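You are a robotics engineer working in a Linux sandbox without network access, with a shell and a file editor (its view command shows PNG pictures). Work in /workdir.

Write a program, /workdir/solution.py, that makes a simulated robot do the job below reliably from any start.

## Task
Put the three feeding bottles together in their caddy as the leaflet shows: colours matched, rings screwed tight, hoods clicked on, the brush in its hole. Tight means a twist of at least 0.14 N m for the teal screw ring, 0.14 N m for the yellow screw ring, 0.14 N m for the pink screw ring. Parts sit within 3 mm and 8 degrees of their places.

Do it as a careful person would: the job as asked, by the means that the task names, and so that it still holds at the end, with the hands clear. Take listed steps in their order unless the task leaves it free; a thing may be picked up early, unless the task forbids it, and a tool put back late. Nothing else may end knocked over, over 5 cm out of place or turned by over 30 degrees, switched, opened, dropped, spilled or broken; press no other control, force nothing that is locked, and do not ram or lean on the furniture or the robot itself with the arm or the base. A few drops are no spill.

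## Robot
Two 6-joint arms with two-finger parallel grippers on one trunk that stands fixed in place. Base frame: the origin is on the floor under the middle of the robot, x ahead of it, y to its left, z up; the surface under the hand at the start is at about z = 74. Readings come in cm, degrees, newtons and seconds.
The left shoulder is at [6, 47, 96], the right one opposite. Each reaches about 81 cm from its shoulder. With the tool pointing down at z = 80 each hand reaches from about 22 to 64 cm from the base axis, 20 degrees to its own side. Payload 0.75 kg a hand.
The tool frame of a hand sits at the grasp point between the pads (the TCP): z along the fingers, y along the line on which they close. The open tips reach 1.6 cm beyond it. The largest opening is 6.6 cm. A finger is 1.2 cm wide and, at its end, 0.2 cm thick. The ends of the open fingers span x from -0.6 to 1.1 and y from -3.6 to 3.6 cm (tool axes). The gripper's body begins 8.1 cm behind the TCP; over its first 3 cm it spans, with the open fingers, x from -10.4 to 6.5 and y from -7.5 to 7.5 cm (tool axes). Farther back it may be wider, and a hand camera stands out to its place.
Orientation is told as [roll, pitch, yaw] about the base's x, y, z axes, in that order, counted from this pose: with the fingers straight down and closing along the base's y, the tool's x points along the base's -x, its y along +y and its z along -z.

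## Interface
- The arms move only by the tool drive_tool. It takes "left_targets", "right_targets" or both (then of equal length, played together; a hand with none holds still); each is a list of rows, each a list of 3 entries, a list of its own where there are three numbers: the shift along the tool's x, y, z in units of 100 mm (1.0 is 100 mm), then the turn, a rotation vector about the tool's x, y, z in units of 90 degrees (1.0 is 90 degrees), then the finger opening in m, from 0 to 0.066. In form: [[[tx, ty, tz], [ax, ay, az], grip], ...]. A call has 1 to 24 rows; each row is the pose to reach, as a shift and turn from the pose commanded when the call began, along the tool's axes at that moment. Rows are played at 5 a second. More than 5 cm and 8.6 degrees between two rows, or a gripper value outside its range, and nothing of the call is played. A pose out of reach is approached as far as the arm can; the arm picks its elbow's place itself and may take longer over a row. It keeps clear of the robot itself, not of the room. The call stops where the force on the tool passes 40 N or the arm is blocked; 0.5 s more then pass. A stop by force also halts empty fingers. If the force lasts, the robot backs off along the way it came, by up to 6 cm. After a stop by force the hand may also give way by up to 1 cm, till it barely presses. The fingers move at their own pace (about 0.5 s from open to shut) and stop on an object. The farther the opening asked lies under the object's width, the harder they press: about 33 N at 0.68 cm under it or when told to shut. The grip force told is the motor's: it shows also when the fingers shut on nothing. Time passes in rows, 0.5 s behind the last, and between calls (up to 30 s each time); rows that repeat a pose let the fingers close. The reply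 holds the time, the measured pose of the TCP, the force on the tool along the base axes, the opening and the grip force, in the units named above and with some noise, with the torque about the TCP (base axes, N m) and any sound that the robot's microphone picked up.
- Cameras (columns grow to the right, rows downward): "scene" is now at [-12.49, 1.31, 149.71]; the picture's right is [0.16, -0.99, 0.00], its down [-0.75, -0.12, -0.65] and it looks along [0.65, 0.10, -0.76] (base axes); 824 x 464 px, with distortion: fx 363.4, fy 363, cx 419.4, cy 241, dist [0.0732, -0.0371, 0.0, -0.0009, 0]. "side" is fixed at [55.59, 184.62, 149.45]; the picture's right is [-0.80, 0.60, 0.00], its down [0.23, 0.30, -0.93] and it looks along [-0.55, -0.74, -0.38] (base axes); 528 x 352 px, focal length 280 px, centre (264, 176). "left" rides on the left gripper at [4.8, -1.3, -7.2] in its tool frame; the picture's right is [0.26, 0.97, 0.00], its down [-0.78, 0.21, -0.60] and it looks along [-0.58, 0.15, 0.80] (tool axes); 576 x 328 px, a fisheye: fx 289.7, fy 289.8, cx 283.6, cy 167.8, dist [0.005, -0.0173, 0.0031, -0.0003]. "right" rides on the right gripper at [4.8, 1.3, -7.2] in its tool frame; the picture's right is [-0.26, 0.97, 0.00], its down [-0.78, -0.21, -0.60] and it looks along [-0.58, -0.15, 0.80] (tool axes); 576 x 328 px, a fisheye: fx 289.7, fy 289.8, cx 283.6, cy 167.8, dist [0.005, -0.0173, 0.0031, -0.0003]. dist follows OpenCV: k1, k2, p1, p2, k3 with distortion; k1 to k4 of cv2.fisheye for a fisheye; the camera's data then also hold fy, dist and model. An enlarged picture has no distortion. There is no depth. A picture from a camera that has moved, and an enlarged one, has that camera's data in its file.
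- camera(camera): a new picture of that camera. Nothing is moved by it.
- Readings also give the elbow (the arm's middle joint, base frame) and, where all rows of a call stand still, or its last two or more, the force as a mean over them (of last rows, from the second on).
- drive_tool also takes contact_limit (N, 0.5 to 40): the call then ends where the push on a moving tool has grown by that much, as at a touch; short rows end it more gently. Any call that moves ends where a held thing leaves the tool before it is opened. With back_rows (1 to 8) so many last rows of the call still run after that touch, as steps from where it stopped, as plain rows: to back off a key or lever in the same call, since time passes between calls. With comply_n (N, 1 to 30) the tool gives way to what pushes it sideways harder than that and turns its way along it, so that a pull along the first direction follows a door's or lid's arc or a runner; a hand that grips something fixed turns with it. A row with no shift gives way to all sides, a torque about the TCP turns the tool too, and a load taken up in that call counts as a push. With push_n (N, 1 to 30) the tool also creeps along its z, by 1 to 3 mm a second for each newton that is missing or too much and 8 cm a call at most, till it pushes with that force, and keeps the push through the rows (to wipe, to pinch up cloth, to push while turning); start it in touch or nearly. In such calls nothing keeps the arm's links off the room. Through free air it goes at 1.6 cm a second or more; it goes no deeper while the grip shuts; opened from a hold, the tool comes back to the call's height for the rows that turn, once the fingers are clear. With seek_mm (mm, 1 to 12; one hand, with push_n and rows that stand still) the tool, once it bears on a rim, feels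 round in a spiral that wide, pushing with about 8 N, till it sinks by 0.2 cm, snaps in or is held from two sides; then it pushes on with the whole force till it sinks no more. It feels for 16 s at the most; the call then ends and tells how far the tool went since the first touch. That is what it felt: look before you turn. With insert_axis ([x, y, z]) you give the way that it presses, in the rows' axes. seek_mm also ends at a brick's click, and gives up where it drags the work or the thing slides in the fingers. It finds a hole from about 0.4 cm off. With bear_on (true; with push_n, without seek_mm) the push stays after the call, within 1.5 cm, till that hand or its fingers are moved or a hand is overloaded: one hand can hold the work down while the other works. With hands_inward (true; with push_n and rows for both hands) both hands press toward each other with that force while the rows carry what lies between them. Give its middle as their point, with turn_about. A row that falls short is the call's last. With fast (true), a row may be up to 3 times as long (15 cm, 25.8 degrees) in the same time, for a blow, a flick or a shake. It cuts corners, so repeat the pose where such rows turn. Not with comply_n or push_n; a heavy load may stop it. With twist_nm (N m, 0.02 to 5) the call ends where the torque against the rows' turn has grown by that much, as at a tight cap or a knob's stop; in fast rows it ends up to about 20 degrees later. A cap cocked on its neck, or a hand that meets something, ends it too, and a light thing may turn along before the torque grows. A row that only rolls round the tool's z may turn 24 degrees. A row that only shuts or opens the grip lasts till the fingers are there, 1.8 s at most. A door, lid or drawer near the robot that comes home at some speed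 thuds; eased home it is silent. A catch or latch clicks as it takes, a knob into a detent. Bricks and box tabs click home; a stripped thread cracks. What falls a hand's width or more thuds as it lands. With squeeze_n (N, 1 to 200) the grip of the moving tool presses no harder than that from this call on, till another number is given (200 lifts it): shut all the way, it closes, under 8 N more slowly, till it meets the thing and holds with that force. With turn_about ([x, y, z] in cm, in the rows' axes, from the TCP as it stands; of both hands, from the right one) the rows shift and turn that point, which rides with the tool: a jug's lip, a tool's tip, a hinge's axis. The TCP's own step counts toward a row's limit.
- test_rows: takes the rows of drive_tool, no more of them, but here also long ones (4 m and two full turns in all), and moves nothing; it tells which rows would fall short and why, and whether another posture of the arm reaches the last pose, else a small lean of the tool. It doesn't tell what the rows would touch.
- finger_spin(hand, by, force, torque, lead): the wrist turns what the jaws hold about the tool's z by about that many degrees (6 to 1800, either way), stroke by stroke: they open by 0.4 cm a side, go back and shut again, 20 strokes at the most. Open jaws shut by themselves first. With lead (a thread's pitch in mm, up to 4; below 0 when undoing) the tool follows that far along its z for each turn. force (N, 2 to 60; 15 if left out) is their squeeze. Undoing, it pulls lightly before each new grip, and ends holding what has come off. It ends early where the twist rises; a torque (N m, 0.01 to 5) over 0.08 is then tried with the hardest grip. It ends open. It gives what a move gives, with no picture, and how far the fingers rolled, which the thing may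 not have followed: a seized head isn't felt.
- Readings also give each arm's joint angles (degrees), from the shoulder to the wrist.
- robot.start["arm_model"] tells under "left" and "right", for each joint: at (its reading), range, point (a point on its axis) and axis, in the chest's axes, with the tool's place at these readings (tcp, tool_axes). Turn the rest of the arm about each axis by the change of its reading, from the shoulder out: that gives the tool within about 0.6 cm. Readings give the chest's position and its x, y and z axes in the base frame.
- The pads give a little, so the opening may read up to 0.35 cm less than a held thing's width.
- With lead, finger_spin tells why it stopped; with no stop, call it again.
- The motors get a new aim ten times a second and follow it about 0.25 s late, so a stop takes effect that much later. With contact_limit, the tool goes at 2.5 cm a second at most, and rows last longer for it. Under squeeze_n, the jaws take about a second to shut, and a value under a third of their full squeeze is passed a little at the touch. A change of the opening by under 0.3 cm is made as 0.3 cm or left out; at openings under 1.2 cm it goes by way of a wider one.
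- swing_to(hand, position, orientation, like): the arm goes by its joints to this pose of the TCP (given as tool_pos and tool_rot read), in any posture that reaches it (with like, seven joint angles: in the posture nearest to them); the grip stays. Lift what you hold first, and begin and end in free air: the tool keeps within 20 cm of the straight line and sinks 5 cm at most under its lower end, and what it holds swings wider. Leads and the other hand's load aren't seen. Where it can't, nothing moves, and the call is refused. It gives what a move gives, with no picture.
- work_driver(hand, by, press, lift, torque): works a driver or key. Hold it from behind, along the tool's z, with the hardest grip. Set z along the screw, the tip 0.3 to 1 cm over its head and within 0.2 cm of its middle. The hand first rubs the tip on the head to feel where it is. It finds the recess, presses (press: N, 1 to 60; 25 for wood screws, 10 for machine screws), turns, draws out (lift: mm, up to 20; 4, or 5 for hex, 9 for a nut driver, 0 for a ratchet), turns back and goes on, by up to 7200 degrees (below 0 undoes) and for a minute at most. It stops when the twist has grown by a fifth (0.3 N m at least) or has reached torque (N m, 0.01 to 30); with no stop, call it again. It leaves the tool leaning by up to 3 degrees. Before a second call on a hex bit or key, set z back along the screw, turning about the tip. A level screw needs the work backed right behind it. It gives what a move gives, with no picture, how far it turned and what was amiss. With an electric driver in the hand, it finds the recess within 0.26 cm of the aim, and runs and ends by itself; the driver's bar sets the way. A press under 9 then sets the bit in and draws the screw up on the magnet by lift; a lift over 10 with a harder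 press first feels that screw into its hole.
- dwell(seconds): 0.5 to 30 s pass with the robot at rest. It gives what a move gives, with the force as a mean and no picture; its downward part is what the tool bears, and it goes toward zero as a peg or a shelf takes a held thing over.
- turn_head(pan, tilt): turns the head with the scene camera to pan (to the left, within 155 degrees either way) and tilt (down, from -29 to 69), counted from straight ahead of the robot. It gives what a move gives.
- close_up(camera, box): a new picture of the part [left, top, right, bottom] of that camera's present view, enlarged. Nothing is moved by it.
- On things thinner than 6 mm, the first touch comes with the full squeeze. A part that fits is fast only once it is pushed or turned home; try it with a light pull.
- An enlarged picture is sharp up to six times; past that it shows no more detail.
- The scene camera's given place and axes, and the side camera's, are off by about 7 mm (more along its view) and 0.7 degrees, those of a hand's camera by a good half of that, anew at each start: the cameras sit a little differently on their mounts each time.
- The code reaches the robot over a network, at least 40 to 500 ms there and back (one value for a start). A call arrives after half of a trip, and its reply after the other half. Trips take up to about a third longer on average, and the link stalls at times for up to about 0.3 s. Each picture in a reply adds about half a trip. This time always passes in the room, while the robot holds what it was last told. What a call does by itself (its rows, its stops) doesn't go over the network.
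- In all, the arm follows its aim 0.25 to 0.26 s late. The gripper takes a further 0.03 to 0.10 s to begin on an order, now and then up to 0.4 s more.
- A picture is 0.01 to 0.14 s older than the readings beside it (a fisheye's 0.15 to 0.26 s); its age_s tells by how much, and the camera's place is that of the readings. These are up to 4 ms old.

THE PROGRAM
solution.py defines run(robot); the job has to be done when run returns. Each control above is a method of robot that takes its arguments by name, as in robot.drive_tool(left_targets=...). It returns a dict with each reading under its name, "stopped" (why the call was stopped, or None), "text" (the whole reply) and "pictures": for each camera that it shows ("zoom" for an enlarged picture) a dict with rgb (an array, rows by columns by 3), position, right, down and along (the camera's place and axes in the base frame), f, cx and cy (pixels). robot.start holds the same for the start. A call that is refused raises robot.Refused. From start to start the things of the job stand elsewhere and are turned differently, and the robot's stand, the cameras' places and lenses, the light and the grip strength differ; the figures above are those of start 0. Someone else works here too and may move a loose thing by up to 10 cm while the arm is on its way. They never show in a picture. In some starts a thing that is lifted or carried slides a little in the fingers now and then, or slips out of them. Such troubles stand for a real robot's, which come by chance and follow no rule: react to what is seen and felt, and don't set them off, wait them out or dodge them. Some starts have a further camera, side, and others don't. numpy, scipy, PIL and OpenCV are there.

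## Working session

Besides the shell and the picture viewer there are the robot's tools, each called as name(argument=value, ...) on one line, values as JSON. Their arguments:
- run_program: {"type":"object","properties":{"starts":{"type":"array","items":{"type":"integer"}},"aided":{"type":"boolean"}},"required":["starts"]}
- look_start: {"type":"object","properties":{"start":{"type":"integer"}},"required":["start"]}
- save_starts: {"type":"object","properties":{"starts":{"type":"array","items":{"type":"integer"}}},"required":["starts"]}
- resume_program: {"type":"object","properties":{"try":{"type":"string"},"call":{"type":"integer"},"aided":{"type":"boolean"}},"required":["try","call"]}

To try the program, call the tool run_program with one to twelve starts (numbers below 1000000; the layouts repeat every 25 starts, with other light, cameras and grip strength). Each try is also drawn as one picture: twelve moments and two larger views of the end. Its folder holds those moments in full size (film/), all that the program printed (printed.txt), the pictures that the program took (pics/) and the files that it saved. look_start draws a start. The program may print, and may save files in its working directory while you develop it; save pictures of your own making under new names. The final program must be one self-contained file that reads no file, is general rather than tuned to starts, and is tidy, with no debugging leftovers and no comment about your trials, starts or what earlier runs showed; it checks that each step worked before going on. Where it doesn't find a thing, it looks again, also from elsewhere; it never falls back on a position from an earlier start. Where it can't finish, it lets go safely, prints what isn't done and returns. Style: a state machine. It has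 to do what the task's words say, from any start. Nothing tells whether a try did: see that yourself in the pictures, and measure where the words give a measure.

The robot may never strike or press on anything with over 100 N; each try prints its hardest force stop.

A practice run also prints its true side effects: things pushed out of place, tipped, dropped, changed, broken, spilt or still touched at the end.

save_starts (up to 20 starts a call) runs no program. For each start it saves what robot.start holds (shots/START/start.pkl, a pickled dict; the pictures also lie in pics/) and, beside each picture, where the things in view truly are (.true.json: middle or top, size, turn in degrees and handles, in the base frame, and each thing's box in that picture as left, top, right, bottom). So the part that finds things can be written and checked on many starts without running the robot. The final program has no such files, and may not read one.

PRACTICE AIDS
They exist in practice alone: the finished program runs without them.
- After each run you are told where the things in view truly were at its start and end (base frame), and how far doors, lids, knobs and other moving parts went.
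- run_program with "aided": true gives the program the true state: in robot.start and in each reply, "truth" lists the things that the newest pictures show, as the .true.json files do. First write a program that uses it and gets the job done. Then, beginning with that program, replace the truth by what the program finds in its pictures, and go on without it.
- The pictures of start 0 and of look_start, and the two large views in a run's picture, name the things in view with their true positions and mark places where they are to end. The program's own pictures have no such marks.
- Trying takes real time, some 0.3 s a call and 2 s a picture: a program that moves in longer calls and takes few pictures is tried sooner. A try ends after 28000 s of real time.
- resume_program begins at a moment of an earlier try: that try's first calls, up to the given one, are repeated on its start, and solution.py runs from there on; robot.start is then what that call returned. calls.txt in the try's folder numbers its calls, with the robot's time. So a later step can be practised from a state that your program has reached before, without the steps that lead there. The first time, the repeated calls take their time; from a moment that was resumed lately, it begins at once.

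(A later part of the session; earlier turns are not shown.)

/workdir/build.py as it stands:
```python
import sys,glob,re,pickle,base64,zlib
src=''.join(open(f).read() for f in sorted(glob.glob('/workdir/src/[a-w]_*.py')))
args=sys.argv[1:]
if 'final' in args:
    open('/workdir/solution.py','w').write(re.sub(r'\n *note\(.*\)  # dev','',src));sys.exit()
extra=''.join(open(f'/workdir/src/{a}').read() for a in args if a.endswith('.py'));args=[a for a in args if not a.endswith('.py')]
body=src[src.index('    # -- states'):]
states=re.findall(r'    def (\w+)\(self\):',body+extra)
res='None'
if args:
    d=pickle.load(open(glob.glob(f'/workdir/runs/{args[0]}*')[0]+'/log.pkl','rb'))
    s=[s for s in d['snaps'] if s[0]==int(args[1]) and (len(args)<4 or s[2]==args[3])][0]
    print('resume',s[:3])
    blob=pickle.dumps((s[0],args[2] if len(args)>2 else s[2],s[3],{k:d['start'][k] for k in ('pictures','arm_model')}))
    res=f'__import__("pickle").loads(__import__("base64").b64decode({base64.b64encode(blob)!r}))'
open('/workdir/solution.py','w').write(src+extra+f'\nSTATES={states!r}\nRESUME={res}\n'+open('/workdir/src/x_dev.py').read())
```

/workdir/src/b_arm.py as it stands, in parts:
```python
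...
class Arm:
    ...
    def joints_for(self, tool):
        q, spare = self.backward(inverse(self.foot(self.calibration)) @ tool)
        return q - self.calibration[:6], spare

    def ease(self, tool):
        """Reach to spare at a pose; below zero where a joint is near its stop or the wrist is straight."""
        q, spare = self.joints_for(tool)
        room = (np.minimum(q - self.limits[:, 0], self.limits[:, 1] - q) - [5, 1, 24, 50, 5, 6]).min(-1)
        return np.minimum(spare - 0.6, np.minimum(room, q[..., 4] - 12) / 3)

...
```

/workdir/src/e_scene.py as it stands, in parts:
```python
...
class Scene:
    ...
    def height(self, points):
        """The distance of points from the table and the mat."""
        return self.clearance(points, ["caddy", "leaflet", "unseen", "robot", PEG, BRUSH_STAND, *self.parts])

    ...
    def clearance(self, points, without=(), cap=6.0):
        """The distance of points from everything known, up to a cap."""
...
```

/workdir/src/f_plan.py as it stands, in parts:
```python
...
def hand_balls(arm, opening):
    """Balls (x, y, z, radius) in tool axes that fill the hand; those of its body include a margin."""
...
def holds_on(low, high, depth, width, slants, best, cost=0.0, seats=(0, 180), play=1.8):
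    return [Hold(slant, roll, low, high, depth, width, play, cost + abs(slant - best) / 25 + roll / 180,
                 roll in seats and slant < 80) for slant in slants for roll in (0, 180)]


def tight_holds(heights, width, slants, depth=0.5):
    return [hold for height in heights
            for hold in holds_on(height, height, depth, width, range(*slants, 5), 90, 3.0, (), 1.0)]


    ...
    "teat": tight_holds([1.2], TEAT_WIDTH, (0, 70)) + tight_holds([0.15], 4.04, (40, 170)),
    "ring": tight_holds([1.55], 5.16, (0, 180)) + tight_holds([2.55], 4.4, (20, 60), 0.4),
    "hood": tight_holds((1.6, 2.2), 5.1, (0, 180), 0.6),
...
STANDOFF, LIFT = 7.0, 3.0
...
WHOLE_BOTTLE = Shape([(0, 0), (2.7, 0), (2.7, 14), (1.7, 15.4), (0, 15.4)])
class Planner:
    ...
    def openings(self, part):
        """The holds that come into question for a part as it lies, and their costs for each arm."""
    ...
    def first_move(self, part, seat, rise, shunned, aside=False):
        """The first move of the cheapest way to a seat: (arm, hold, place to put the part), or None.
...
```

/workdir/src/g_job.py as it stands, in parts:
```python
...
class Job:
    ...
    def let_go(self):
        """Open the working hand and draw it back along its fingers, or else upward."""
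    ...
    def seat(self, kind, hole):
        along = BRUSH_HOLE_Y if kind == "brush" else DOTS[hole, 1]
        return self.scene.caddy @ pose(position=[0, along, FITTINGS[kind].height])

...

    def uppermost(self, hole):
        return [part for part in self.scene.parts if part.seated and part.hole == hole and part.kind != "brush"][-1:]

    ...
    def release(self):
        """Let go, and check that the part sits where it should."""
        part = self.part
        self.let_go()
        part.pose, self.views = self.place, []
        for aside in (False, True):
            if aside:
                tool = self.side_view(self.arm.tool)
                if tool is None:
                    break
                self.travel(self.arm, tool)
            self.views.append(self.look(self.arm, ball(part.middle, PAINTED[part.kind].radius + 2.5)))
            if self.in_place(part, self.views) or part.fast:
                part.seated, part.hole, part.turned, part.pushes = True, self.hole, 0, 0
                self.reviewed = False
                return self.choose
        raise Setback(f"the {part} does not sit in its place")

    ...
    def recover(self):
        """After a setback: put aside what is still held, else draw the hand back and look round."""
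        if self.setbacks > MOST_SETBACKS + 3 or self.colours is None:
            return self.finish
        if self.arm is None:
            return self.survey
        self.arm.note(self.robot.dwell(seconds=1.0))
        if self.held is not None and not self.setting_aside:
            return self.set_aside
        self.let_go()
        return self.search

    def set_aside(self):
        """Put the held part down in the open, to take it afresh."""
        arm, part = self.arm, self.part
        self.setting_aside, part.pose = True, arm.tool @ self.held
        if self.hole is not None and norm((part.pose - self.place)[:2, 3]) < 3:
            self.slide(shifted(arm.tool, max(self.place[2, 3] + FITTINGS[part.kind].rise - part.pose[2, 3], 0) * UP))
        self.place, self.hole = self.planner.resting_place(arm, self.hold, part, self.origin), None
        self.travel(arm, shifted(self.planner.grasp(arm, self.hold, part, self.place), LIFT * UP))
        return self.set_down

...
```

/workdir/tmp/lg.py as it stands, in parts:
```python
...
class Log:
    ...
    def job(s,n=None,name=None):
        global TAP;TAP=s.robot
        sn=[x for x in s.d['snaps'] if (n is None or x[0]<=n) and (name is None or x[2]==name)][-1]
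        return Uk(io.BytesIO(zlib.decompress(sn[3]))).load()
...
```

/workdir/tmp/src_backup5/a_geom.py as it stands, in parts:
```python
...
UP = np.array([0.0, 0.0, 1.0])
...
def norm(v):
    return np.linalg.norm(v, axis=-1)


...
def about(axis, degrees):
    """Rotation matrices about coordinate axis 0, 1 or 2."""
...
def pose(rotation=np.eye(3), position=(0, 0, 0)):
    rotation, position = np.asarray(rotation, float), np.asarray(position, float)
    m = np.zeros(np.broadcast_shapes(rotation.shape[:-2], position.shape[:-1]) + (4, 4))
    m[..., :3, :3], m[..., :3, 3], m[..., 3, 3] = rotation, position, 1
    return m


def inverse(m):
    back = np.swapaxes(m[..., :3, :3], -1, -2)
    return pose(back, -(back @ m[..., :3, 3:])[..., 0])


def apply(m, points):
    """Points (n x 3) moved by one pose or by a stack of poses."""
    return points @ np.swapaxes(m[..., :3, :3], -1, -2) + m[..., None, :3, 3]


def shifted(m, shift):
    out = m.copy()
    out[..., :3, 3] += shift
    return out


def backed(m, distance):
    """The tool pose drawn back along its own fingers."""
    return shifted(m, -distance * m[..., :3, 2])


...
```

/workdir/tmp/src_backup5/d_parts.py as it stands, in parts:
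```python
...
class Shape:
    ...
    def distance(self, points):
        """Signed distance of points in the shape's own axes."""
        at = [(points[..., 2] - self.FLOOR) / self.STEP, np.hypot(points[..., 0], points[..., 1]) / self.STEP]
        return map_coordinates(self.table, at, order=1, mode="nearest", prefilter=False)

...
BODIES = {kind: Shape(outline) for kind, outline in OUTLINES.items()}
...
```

```bash
cd /workdir/tmp && export OMP_NUM_THREADS=1 OPENBLAS_NUM_THREADS=1; for k in bottle vent teat ring hood; do echo $k; python3 t33.py 25 $k 53 58 70 2>&1 | cut -c1-230; done; cat > t47.py <<'E'
from lg import *
L=Log(25,53);S=[s for s in L.d['snaps'] if s[2]=='choose'][0];j=L.job(S[0],'choose');pl=j.planner
p=[p for p in j.scene.parts if str(p)=='teal ring'][0]
def show(tag):
    h,c=pl.openings(p);o=np.argsort(c.min(0))[:5];print(tag,p.middle,[(h[k].slant,h[k].roll,h[k].width,round(float(c[:,k].min()),1)) for k in o])
show('now');j.scene.posts=j.scene.posts+[(WHOLE_BOTTLE,j.seat('bottle',k)) for k in range(3)];show('later')
j=L.job(463,'choose');pl=j.planner;p=[p for p in j.scene.parts if str(p)=='teal ring'][0];show('463')
j=L.job(493,'choose');pl=j.planner;p=[p for p in j.scene.parts if str(p)=='teal ring'][0];show('493');print(p.pose[:3,2])
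E
python3 t47.py
```

```text
bottle
53:144 l35 w5.4 h0 t0 g5.25 H0.1/1/.81 H0.1/1/.76 [-0.00 0.02 t1] 0.1 0.2 P0.25/0.6/0.53
53:176 l65 w5.4 h1 t90 g5.18 H0.1/1/.88 H0.1/0/.94 [0.05 -0.07 t1] -0.0 0.2 P0.22/0.6/0.79
53:207 l55 w5.4 h2 t0 g5.2 H0.1/0/.83 H0.1/1/.74 [0.20 0.10 t2] 1.0 H0.1/1/.74 [0.21 0.20 t1] 0.1 0.2 P0.29/1.0/0.65
58:144 l35 w5.4 h0 t0 g5.29 H0.2/2/.80 H0.1/1/.71 [-0.02 -0.05 t1] 0.2 0.1 P0.22/1.3/0.57
58:175 l115r w5.4 hN t90 g5.29 H0.1/2/.76 !left
58:211 l105 w5.4 hN t99 g5.22 H0.1/2/.65 H0.0/0/.71
58:236 l45 w5.4 h1 t90 g5.22 H0.0/1/.83 H0.0/0/.80 [-0.05 -0.08 t0] 0.1 0.1 P0.26/1.4/0.61
58:267 l35 w5.4 hN t0 g5.26 H0.3/1/.77 H0.1/0/.80
58:295 r35 w5.4 h2 t0 g5.22 H0.1/0/.71 H0.0/0/.73 [0.02 -0.01 t0] -0.1 0.2 P0.25/2.2/0.35
70:169 l35 w5.4 h0 t0 g5.3 H0.2/1/.76 H0.2/2/.70 [0.09 0.11 t2] 0.1 0.5 P0.32/1.1/0.57
70:202 l120 w5.4 hN t90 g5.21 H0.1/0/.60 H0.1/4/.64 H0.0/0/.65
70:231 l45 w5.4 h1 t90 g5.28 H0.1/1/.85 H0.0/0/.79 [0.01 0.00 t1] 0.1 0.3 P0.20/0.7/0.60
70:265 r35 w5.4 h2 t0 g5.21 H0.1/0/.77 H0.0/0/.77 [0.07 0.00 t0] 0.1 0.2 P0.28/0.5/0.58
vent
53:255 l25 w2.1 h0 t0 g1.95 H0.1/1/.85 H0.0/0/.85 [-0.13 0.06 t0] 0.2 P0.14/0.3/0.85
53:288 l35 w2.1 h1 t0 g2.0 H0.1/1/.86 H0.3/2/.83 [-0.18 -0.09 t2] 0.2 P0.13/0.3/0.69
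53:319 l45 w2.1 h2 t76 g1.97 H0.3/3/.72 H0.4/4/.72 [-0.22 -0.03 t1] 0.2 P0.16/0.2/0.60
58:336 l45 w2.1 h0 t65 g1.94 H0.4/3/.87 H0.2/2/.72 [-0.22 -0.01 t3] 0.1 P0.08/0.2/0.70
58:366 l35 w2.1 h1 t0 g1.94 H0.5/2/.88 H0.4/2/.82 [-0.24 -0.17 t1] 0.1 P0.11/0.1/0.79
58:399 l55 w2.1 h2 t76 g1.98 H0.2/1/.75 H0.2/0/.81 [-0.27 -0.16 t1] 0.1 P0.13/0.3/0.60
70:141 r100 w0.8 hN t76 g0.66 H0.1/2/.87 H0.1/1/.88
70:306 l25 w2.1 h0 t0 g1.96 H0.2/2/.79 H0.0/0/.74 [-0.17 -0.10 t0] 0.2 P0.22/0.3/0.82
70:339 l65r w2.1 h1 t84 g1.87 H0.6/4/.71 H0.4/4/.77 [0.24 0.44 t2] 0.2 P0.05/0.0/0.69
70:373 r35 w2.1 h2 t76 g1.98 H0.1/1/.86 H0.1/1/.89 [-0.19 -0.12 t1] 0.2 P0.11/0.4/0.69
teat
53:356 r35 w2.96 h2 t0 g2.72 H0.1/1/.72 H0.0/1/.79 [0.09 -0.05 t0] -0.1 0.2 P0.15/0.7/0.82
53:389 l25 w2.96 h0 t20 g2.67 H0.1/1/.84 H0.1/2/.84 [-0.03 0.09 t0] 0.4 0.6 P0.15/0.5/0.83
53:427 l25 w2.96 h1 t0 g2.74 H0.2/0/.76 H0.0/0/.85 [0.00 0.00 t1] -0.1 0.1 P0.16/0.5/0.82
58:437 l25 w2.96 h0 t0 g2.66 H0.1/0/.81 H0.0/1/.85 [0.09 0.05 t1] 0.4 0.5 P0.11/0.6/0.86
58:471 l25 w2.96 h1 t1 g2.74 H0.1/1/.85 H0.1/1/.79 [-0.08 -0.06 t1] 0.1 0.0 P0.11/0.7/0.85
58:503 r15 w2.96 h2 t0 g2.66 H0.1/1/.86 H0.1/1/.86 [-0.13 -0.15 t1] 0.4 0.5 P0.24/0.5/0.84
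70:412 l25 w2.96 h1 t19 g2.64 H0.1/1/.86 H0.0/1/.79 [0.02 -0.22 t3] 0.5 H0.2/2/.73 [0.33 0.43 t1] -0.0 0.3 P0.27/0.5/0.82
70:451 r25 w2.96 h2 t0 g2.73 H0.5/1/.65 H0.0/1/.70 [0.10 0.17 t1] 0.2 0.2 P0.15/0.5/0.82
70:487 l25 w2.96 h0 t22 g2.75 H0.1/0/.85 H0.4/1/.77 !left
ring
53:463 r45 w4.4 hN t14 g0.0 !the teal ring
53:493 r55 w5.16 h1 t0 g5.06 H0.2/2/.80 H0.0/1/.84 [-0.26 -0.12 t2] 0.2 0.4 P0.22/0.2/0.81
53:635 r35 w5.16 h2 t0 g5.06 H0.1/1/.79 H0.0/0/.80 [-0.11 -0.17 t0] -0.1 0.1 P0.14/0.2/0.86
58:546 r25 w5.16 hN t0 g5.0 H0.1/1/.83 H0.0/0/.87
58:572 l25 w5.16 h0 t0 g5.0 H0.1/1/.90 H0.0/0/.90 [0.09 0.04 t0] 0.7 H0.0/2/.92 [0.23 0.22 t0] 0.7 H0.0/2/.92 [0.13 -0.05 t0] 0.7 H0.0/2/.90 [-0.18 0.14 t0] 0.7 H0.0/0/.90 [-0.14 -0.18 t0] 0.8 H0.0/0/.90 [0.00 0.00 t0] 0.2 0.1 P0.
58:711 l25 w5.16 h1 t19 g5.08 H0.1/2/.84 H0.0/0/.85 [0.06 -0.08 t0] 0.1 0.2 P0.07/0.5/0.89
58:837 r25 w5.16 h2 t0 g5.04 H0.2/1/.79 H0.2/1/.79 [-0.06 -0.08 t0] 0.1 0.0 P0.14/0.3/0.87
hood
58:935 r55 w5.1 h0 t18 g4.97 H0.2/1/.73 H0.0/0/.68 [-0.09 -0.05 t0] 0.1 P0.05/1.6/0.49
58:971 r35 w5.1 h1 t0 g5.0 H0.2/1/.74 H0.0/0/.71 [0.00 0.00 t0] 0.1 P0.10/0.5/0.54
58:1010 r25 w5.1 h2 t12 g4.97 H0.2/1/.70 H0.0/1/.63 [-0.06 -0.08 t1] 0.1 P0.09/1.1/0.50
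now [ 68.25 -10.62  76.54] [(45, 0, 4.4, 2.6), (40, 0, 4.4, 3.1), (50, 0, 4.4, 4.5), (45, 180, 4.4, 5.2), (40, 180, 4.4, 5.2)]
later [ 68.25 -10.62  76.54] [(45, 0, 4.4, 2.6), (40, 0, 4.4, 3.2), (50, 0, 4.4, 4.5), (40, 180, 4.4, 5.2), (55, 0, 4.4, 5.9)]
463 [ 68.25 -10.62  76.54] [(45, 0, 4.4, 2.6), (40, 0, 4.4, 3.1), (40, 180, 4.4, 3.7), (45, 180, 4.4, 4.0), (50, 0, 4.4, 4.3)]
493 [70.89 -8.97 76.19] [(0, 0, 5.16, inf), (0, 180, 5.16, inf), (15, 0, 5.16, inf), (15, 180, 5.16, inf), (25, 0, 5.16, inf)]
[0.21 0.03 0.98]
```

```bash
cd /workdir/tmp && export OMP_NUM_THREADS=1 OPENBLAS_NUM_THREADS=1; grep -h "move teal ring" -A9 ../runs/018_start3/notes.txt | grep -v STATE | cut -c1-170 | head -12; cat > t47.py <<'E'
from lg import *
L=Log(25,53)
for n in (463,493):
  j=L.job(n,'choose');pl=j.planner;p=[p for p in j.scene.parts if str(p)=='teal ring'][0];arm=j.arms[1];sc=j.scene
  print(arm.upper,arm.fore,arm.hand,arm.shoulder,arm.limits.tolist())
  for hold in holds_on(0.35,2.0,0.9,5.16,range(30,70,5),25)+tight_holds([1.55],5.16,(35,70)):
    if hold.roll: continue
    tools=p.pose@pose(about(2,np.arange(0,360,2.5)))@hold.tool;balls=hand_balls(arm,hold.opening)
    e0=arm.ease(tools);ease=arm.ease(np.stack([tools,backed(tools,STANDOFF),shifted(tools,3*UP)])).min(0)
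    pts=apply(np.stack([backed(tools,d) for d in (0,1.5,3.5,6)]),balls[:,:3])
    room=(sc.clearance(pts,[p,'table','mat'])-balls[:,3]).min((0,2));ground=(sc.height(pts[0])-balls[:,3]).min(1)
    own=(BODIES['ring'].distance(apply(inverse(p.pose),pts))-balls[:,3]).min((0,2))
    k=np.argmax(np.min([ease,room,ground,own],0));q,sp=arm.joints_for(tools[k])
    print(hold.slant,round(hold.height,2),f'e0 {e0[k]:.1f} ease {ease[k]:.1f} spare {sp:.1f} room {room[k]:.1f} ground {ground[k]:.1f} own {own[k]:.2f} | best ease {ease.max():.1f}',q.round(0))
E
python3 t47.py
```

```text
[673 1127s] move teal ring right 40 0 4.4 hole None [41.34 12.56 75.16]
[676 1134s] follow teal ring [ 68.29 -10.46  75.26] [0.   0.01 1.  ] moved [0.11 0.11 0.05] share 0.79 cover 0.96 sight 0.94
[679 1139s] follow teal ring [ 68.25 -10.61  75.29] [-0.01  0.    1.  ] moved [-0.06 -0.15  0.03] share 0.74 cover 0.97 sight 0.91
[682 1143s] follow teal ring [ 68.25 -10.61  75.28] [-0.01 -0.    1.  ] moved [-0.   -0.01 -0.01] share 0.70 cover 0.99 sight 0.90
[687 1150s] gripped 4.99 of 4.4 miss 0.07 [ 0.09  0.01 -0.07]
[687 1150s] SETBACK the fingers missed the teal ring
--
[703 1183s] move teal ring right 45 0 4.4 hole None [41.34 12.56 75.16]
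[708 1198s] follow teal ring [ 68.39 -10.22  75.25] [-0.01 -0.01  1.  ] moved [ 0.09  0.24 -0.15] share 0.79 cover 0.97 sight 1.00
[711 1205s] follow teal ring [ 68.37 -10.41  75.29] [-0.01 -0.01  1.  ] moved [-0.03 -0.19  0.03] share 0.68 cover 0.97 sight 0.91
[714 1208s] follow teal ring [ 68.38 -10.41  75.27] [-0.02 -0.01  1.  ] moved [ 0.    0.   -0.01] share 0.61 cover 0.95 sight 0.94
[718 1215s] gripped 0.0 of 4.4 miss 0.07 [0.07 0.05 0.06]
30.5827009925546 29.995476325606166 19.972022932091782 [  6. -47.  96.] [[-175.0, 175.0], [-104.0, 70.0], [2.0, 178.0], [-175.0, 175.0], [-105.0, 126.0], [-175.0, 175.0]]
30 1.45 e0 -4.7 ease -4.7 spare -2.9 room -1.1 ground 0.2 own 0.72 | best ease -4.7 [ 35.  80.  12. -18.  62.  34.]
35 1.46 e0 -4.7 ease -4.7 spare -1.6 room -1.5 ground 0.2 own 0.72 | best ease -4.7 [ 36.  81.  12. -22.  57.  37.]
40 1.46 e0 -0.4 ease -0.4 spare 1.2 room -0.0 ground 0.2 own 0.72 | best ease -0.4 [31. 70. 35. -4. 34.  3.]
45 1.45 e0 -0.0 ease -0.0 spare 1.7 room -0.3 ground 0.2 own 0.73 | best ease 0.8 [ 27.  69.  39.  24.  30. -36.]
50 1.43 e0 -0.2 ease -0.2 spare 1.8 room -0.6 ground 0.3 own 0.73 | best ease 1.0 [ 25.  70.  40.  41.  31. -58.]
55 1.4 e0 -0.2 ease -0.2 spare 2.3 room -0.5 ground 0.2 own 0.74 | best ease 1.1 [ 23.  70.  43.  55.  30. -73.]
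60 1.36 e0 -0.5 ease -0.5 spare 2.4 room -0.2 ground -0.6 own 0.75 | best ease 1.2 [ 22.  70.  45.  68.  31. -87.]
65 1.32 e0 -1.1 ease -1.1 spare 2.4 room -0.2 ground -1.5 own 0.75 | best ease 1.1 [ 21.  72.  44.  78.  34. -97.]
35 1.55 e0 -4.3 ease -4.3 spare 0.0 room 0.7 ground 0.7 own 0.51 | best ease -4.3 [31. 80. 13. -3. 51.  2.]
40 1.55 e0 0.1 ease 0.1 spare 1.5 room 0.4 ground 0.6 own 0.51 | best ease 0.1 [31. 69. 37. -4. 33.  3.]
45 1.55 e0 1.0 ease 1.0 spare 2.5 room 0.1 ground 0.6 own 0.50 | best ease 1.2 [ 29.  66.  45.  15.  24. -22.]
50 1.55 e0 0.2 ease 0.2 spare 2.1 room -0.1 ground 0.7 own 0.50 | best ease 1.3 [ 24.  68.  42.  42.  30. -59.]
55 1.55 e0 0.3 ease 0.3 spare 2.6 room -0.2 ground 0.6 own 0.50 | best ease 1.5 [ 23.  68.  45.  56.  29. -74.]
60 1.55 e0 -0.0 ease -0.0 spare 2.8 room -0.2 ground -0.2 own 0.50 | best ease 1.4 [ 22.  69.  47.  69.  31. -88.]
65 1.55 e0 -0.6 ease -0.6 spare 2.7 room -0.0 ground -1.1 own 0.50 | best ease 1.3 [ 21.  71.  46.  79.  34. -99.]
30.5827009925546 29.995476325606166 19.972022932091782 [  6. -47.  96.] [[-175.0, 175.0], [-104.0, 70.0], [2.0, 178.0], [-175.0, 175.0], [-105.0, 126.0], [-175.0, 175.0]]
30 1.45 e0 -8.8 ease -8.8 spare -8.2 room 0.1 ground 0.4 own 0.72 | best ease -8.8 [29. 79. 12.  6. 68. -0.]
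35 1.46 e0 -7.1 ease -7.1 spare -6.5 room 0.1 ground 0.4 own 0.72 | best ease -7.1 [29. 79. 12.  7. 63. -0.]
40 1.46 e0 -5.5 ease -5.5 spare -4.9 room 0.2 ground 0.3 own 0.72 | best ease -5.5 [30. 80. 12.  5. 57.  3.]
45 1.45 e0 -4.7 ease -4.7 spare -4.0 room 0.2 ground 0.6 own 0.73 | best ease -4.7 [ 33.  81.  12. -10.  54.  25.]
50 1.43 e0 -4.7 ease -4.7 spare -3.9 room -1.6 ground 0.8 own 0.73 | best ease -4.7 [ 36.  81.  12. -23.  54.  41.]
55 1.4 e0 -4.7 ease -4.7 spare -3.6 room -2.1 ground 0.8 own 0.74 | best ease -4.7 [ 37.  83.  12. -32.  53.  51.]
60 1.36 e0 -2.7 ease -2.7 spare 0.5 room -1.0 ground 0.3 own 0.75 | best ease -2.7 [30. 77. 26.  4. 25.  3.]
65 1.32 e0 -1.7 ease -1.7 spare 1.3 room 0.0 ground -0.3 own 0.75 | best ease -1.7 [ 28.  74.  36.  32.  16. -28.]
35 1.55 e0 -7.0 ease -7.0 spare -6.4 room 0.5 ground 0.8 own 0.51 | best ease -7.0 [29. 79. 12.  7. 63. -0.]
40 1.55 e0 -5.3 ease -5.3 spare -4.7 room 0.5 ground 0.8 own 0.51 | best ease -5.3 [29. 80. 12.  7. 58. -0.]
45 1.55 e0 -4.7 ease -4.7 spare -4.1 room 0.1 ground 0.9 own 0.50 | best ease -4.7 [ 34.  80.  12. -12.  55.  28.]
50 1.55 e0 -4.7 ease -4.7 spare -4.1 room -1.7 ground 1.1 own 0.50 | best ease -4.7 [ 36.  81.  12. -25.  55.  44.]
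55 1.55 e0 -4.7 ease -4.7 spare -3.4 room -2.6 ground 1.1 own 0.50 | best ease -4.7 [ 38.  82.  12. -32.  53.  51.]
60 1.55 e0 -1.9 ease -1.9 spare 0.8 room -0.8 ground 0.7 own 0.50 | best ease -1.9 [30. 75. 30.  4. 24.  3.]
65 1.55 e0 -1.1 ease -1.1 spare 1.7 room 0.3 ground 0.1 own 0.50 | best ease -1.1 [ 28.  72.  39.  34.  16. -30.]
```

```bash
cd /workdir && python3 - <<'E'
p='src/f_plan.py';s=open(p).read()
s=s.replace('''tight_holds([1.55], 5.16, (0, 180)) + tight_holds([2.55], 4.4, (20, 60), 0.4),''','''tight_holds([1.5], 5.16, (0, 180), 0.6),''')
open(p,'w').write(s)
p='src/g_job.py';s=open(p).read()
s=s.replace('''    def uppermost(self, hole):''','''    def over_seat(self):
        """Whether the part in work was last known straight over the seat that it is meant for."""
        return self.hole is not None and self.part.pose is not None and norm((self.part.pose - self.place)[:2, 3]) < 3

    def uppermost(self, hole):''')
s=s.replace('''        part = self.part
        self.let_go()
        part.pose, self.views = self.place, []
''','''        part, hole, self.hole = self.part, self.hole, None
        self.let_go()
        part.pose, self.views = self.place, []
''')
s=s.replace("part.seated, part.hole, part.turned, part.pushes = True, self.hole, 0, 0","part.seated, part.hole, part.turned, part.pushes = True, hole, 0, 0")
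s=s.replace('''        """After a setback: put aside what is still held, else draw the hand back and look round."""''','''        """After a setback: put aside what is still held, else see whether it fell into its seat, else look round."""''')
s=s.replace('''            return self.set_aside
        self.let_go()
''','''            return self.set_aside
        if self.over_seat():
            return self.release
        self.let_go()
''')
s=s.replace('''        if self.hole is not None and norm((part.pose - self.place)[:2, 3]) < 3:
            self.slide''','''        if self.over_seat():
            self.slide''')
open(p,'w').write(s)
E
grep -n "self.hole" src/g_job.py; cd tmp; export OMP_NUM_THREADS=1 OPENBLAS_NUM_THREADS=1; cat > t47.py <<'E'
from lg import *
L=Log(25,53)
j=L.job(463,'choose');pl=j.planner;p=[p for p in j.scene.parts if str(p)=='teal ring'][0]
h,c=pl.openings(p);o=np.argsort(c.min(0))[:5];print(p.middle,[(h[k].slant,h[k].roll,round(h[k].height,2),round(float(c[:,k].min()),1)) for k in o])
m=pl.first_move(p,j.seat('ring',0),6,[]);print(m[0].name,m[1].slant,m[2][:3,3])
E
python3 t47.py
```

```text
49:        self.part = self.arm = self.hold = self.origin = self.place = self.hole = None
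326:        return self.hole is not None and self.part.pose is not None and norm((self.part.pose - self.place)[:2, 3]) < 3
393:            hole = self.hole_for(part)
398:                self.hole, self.idle = hole if self.place is seat else None, 0
399:                note("move", part, self.arm.name, self.hold.slant, self.hold.roll, self.hold.width, "hole", self.hole, self.place[:3, 3])  # dev
452:        if self.hole is not None:
456:            self.place = self.seat(part.kind, self.hole)
462:        return self.set_down if self.hole is None else self.insert
488:        part, hole, self.hole = self.part, self.hole, None
599:        self.place, self.hole = self.planner.resting_place(arm, self.hold, part, self.origin), None
[ 68.25 -10.62  76.54] [(45, 0, np.float64(1.5), 9.2), (40, 180, np.float64(1.5), 11.5), (50, 0, np.float64(1.5), 12.4), (0, 0, np.float64(1.25), inf), (25, 0, np.float64(1.44), inf)]
right 45 [41.37 12.51 75.14]
```

```bash
cd /workdir && python3 build.py
```

```text
(no output)
```

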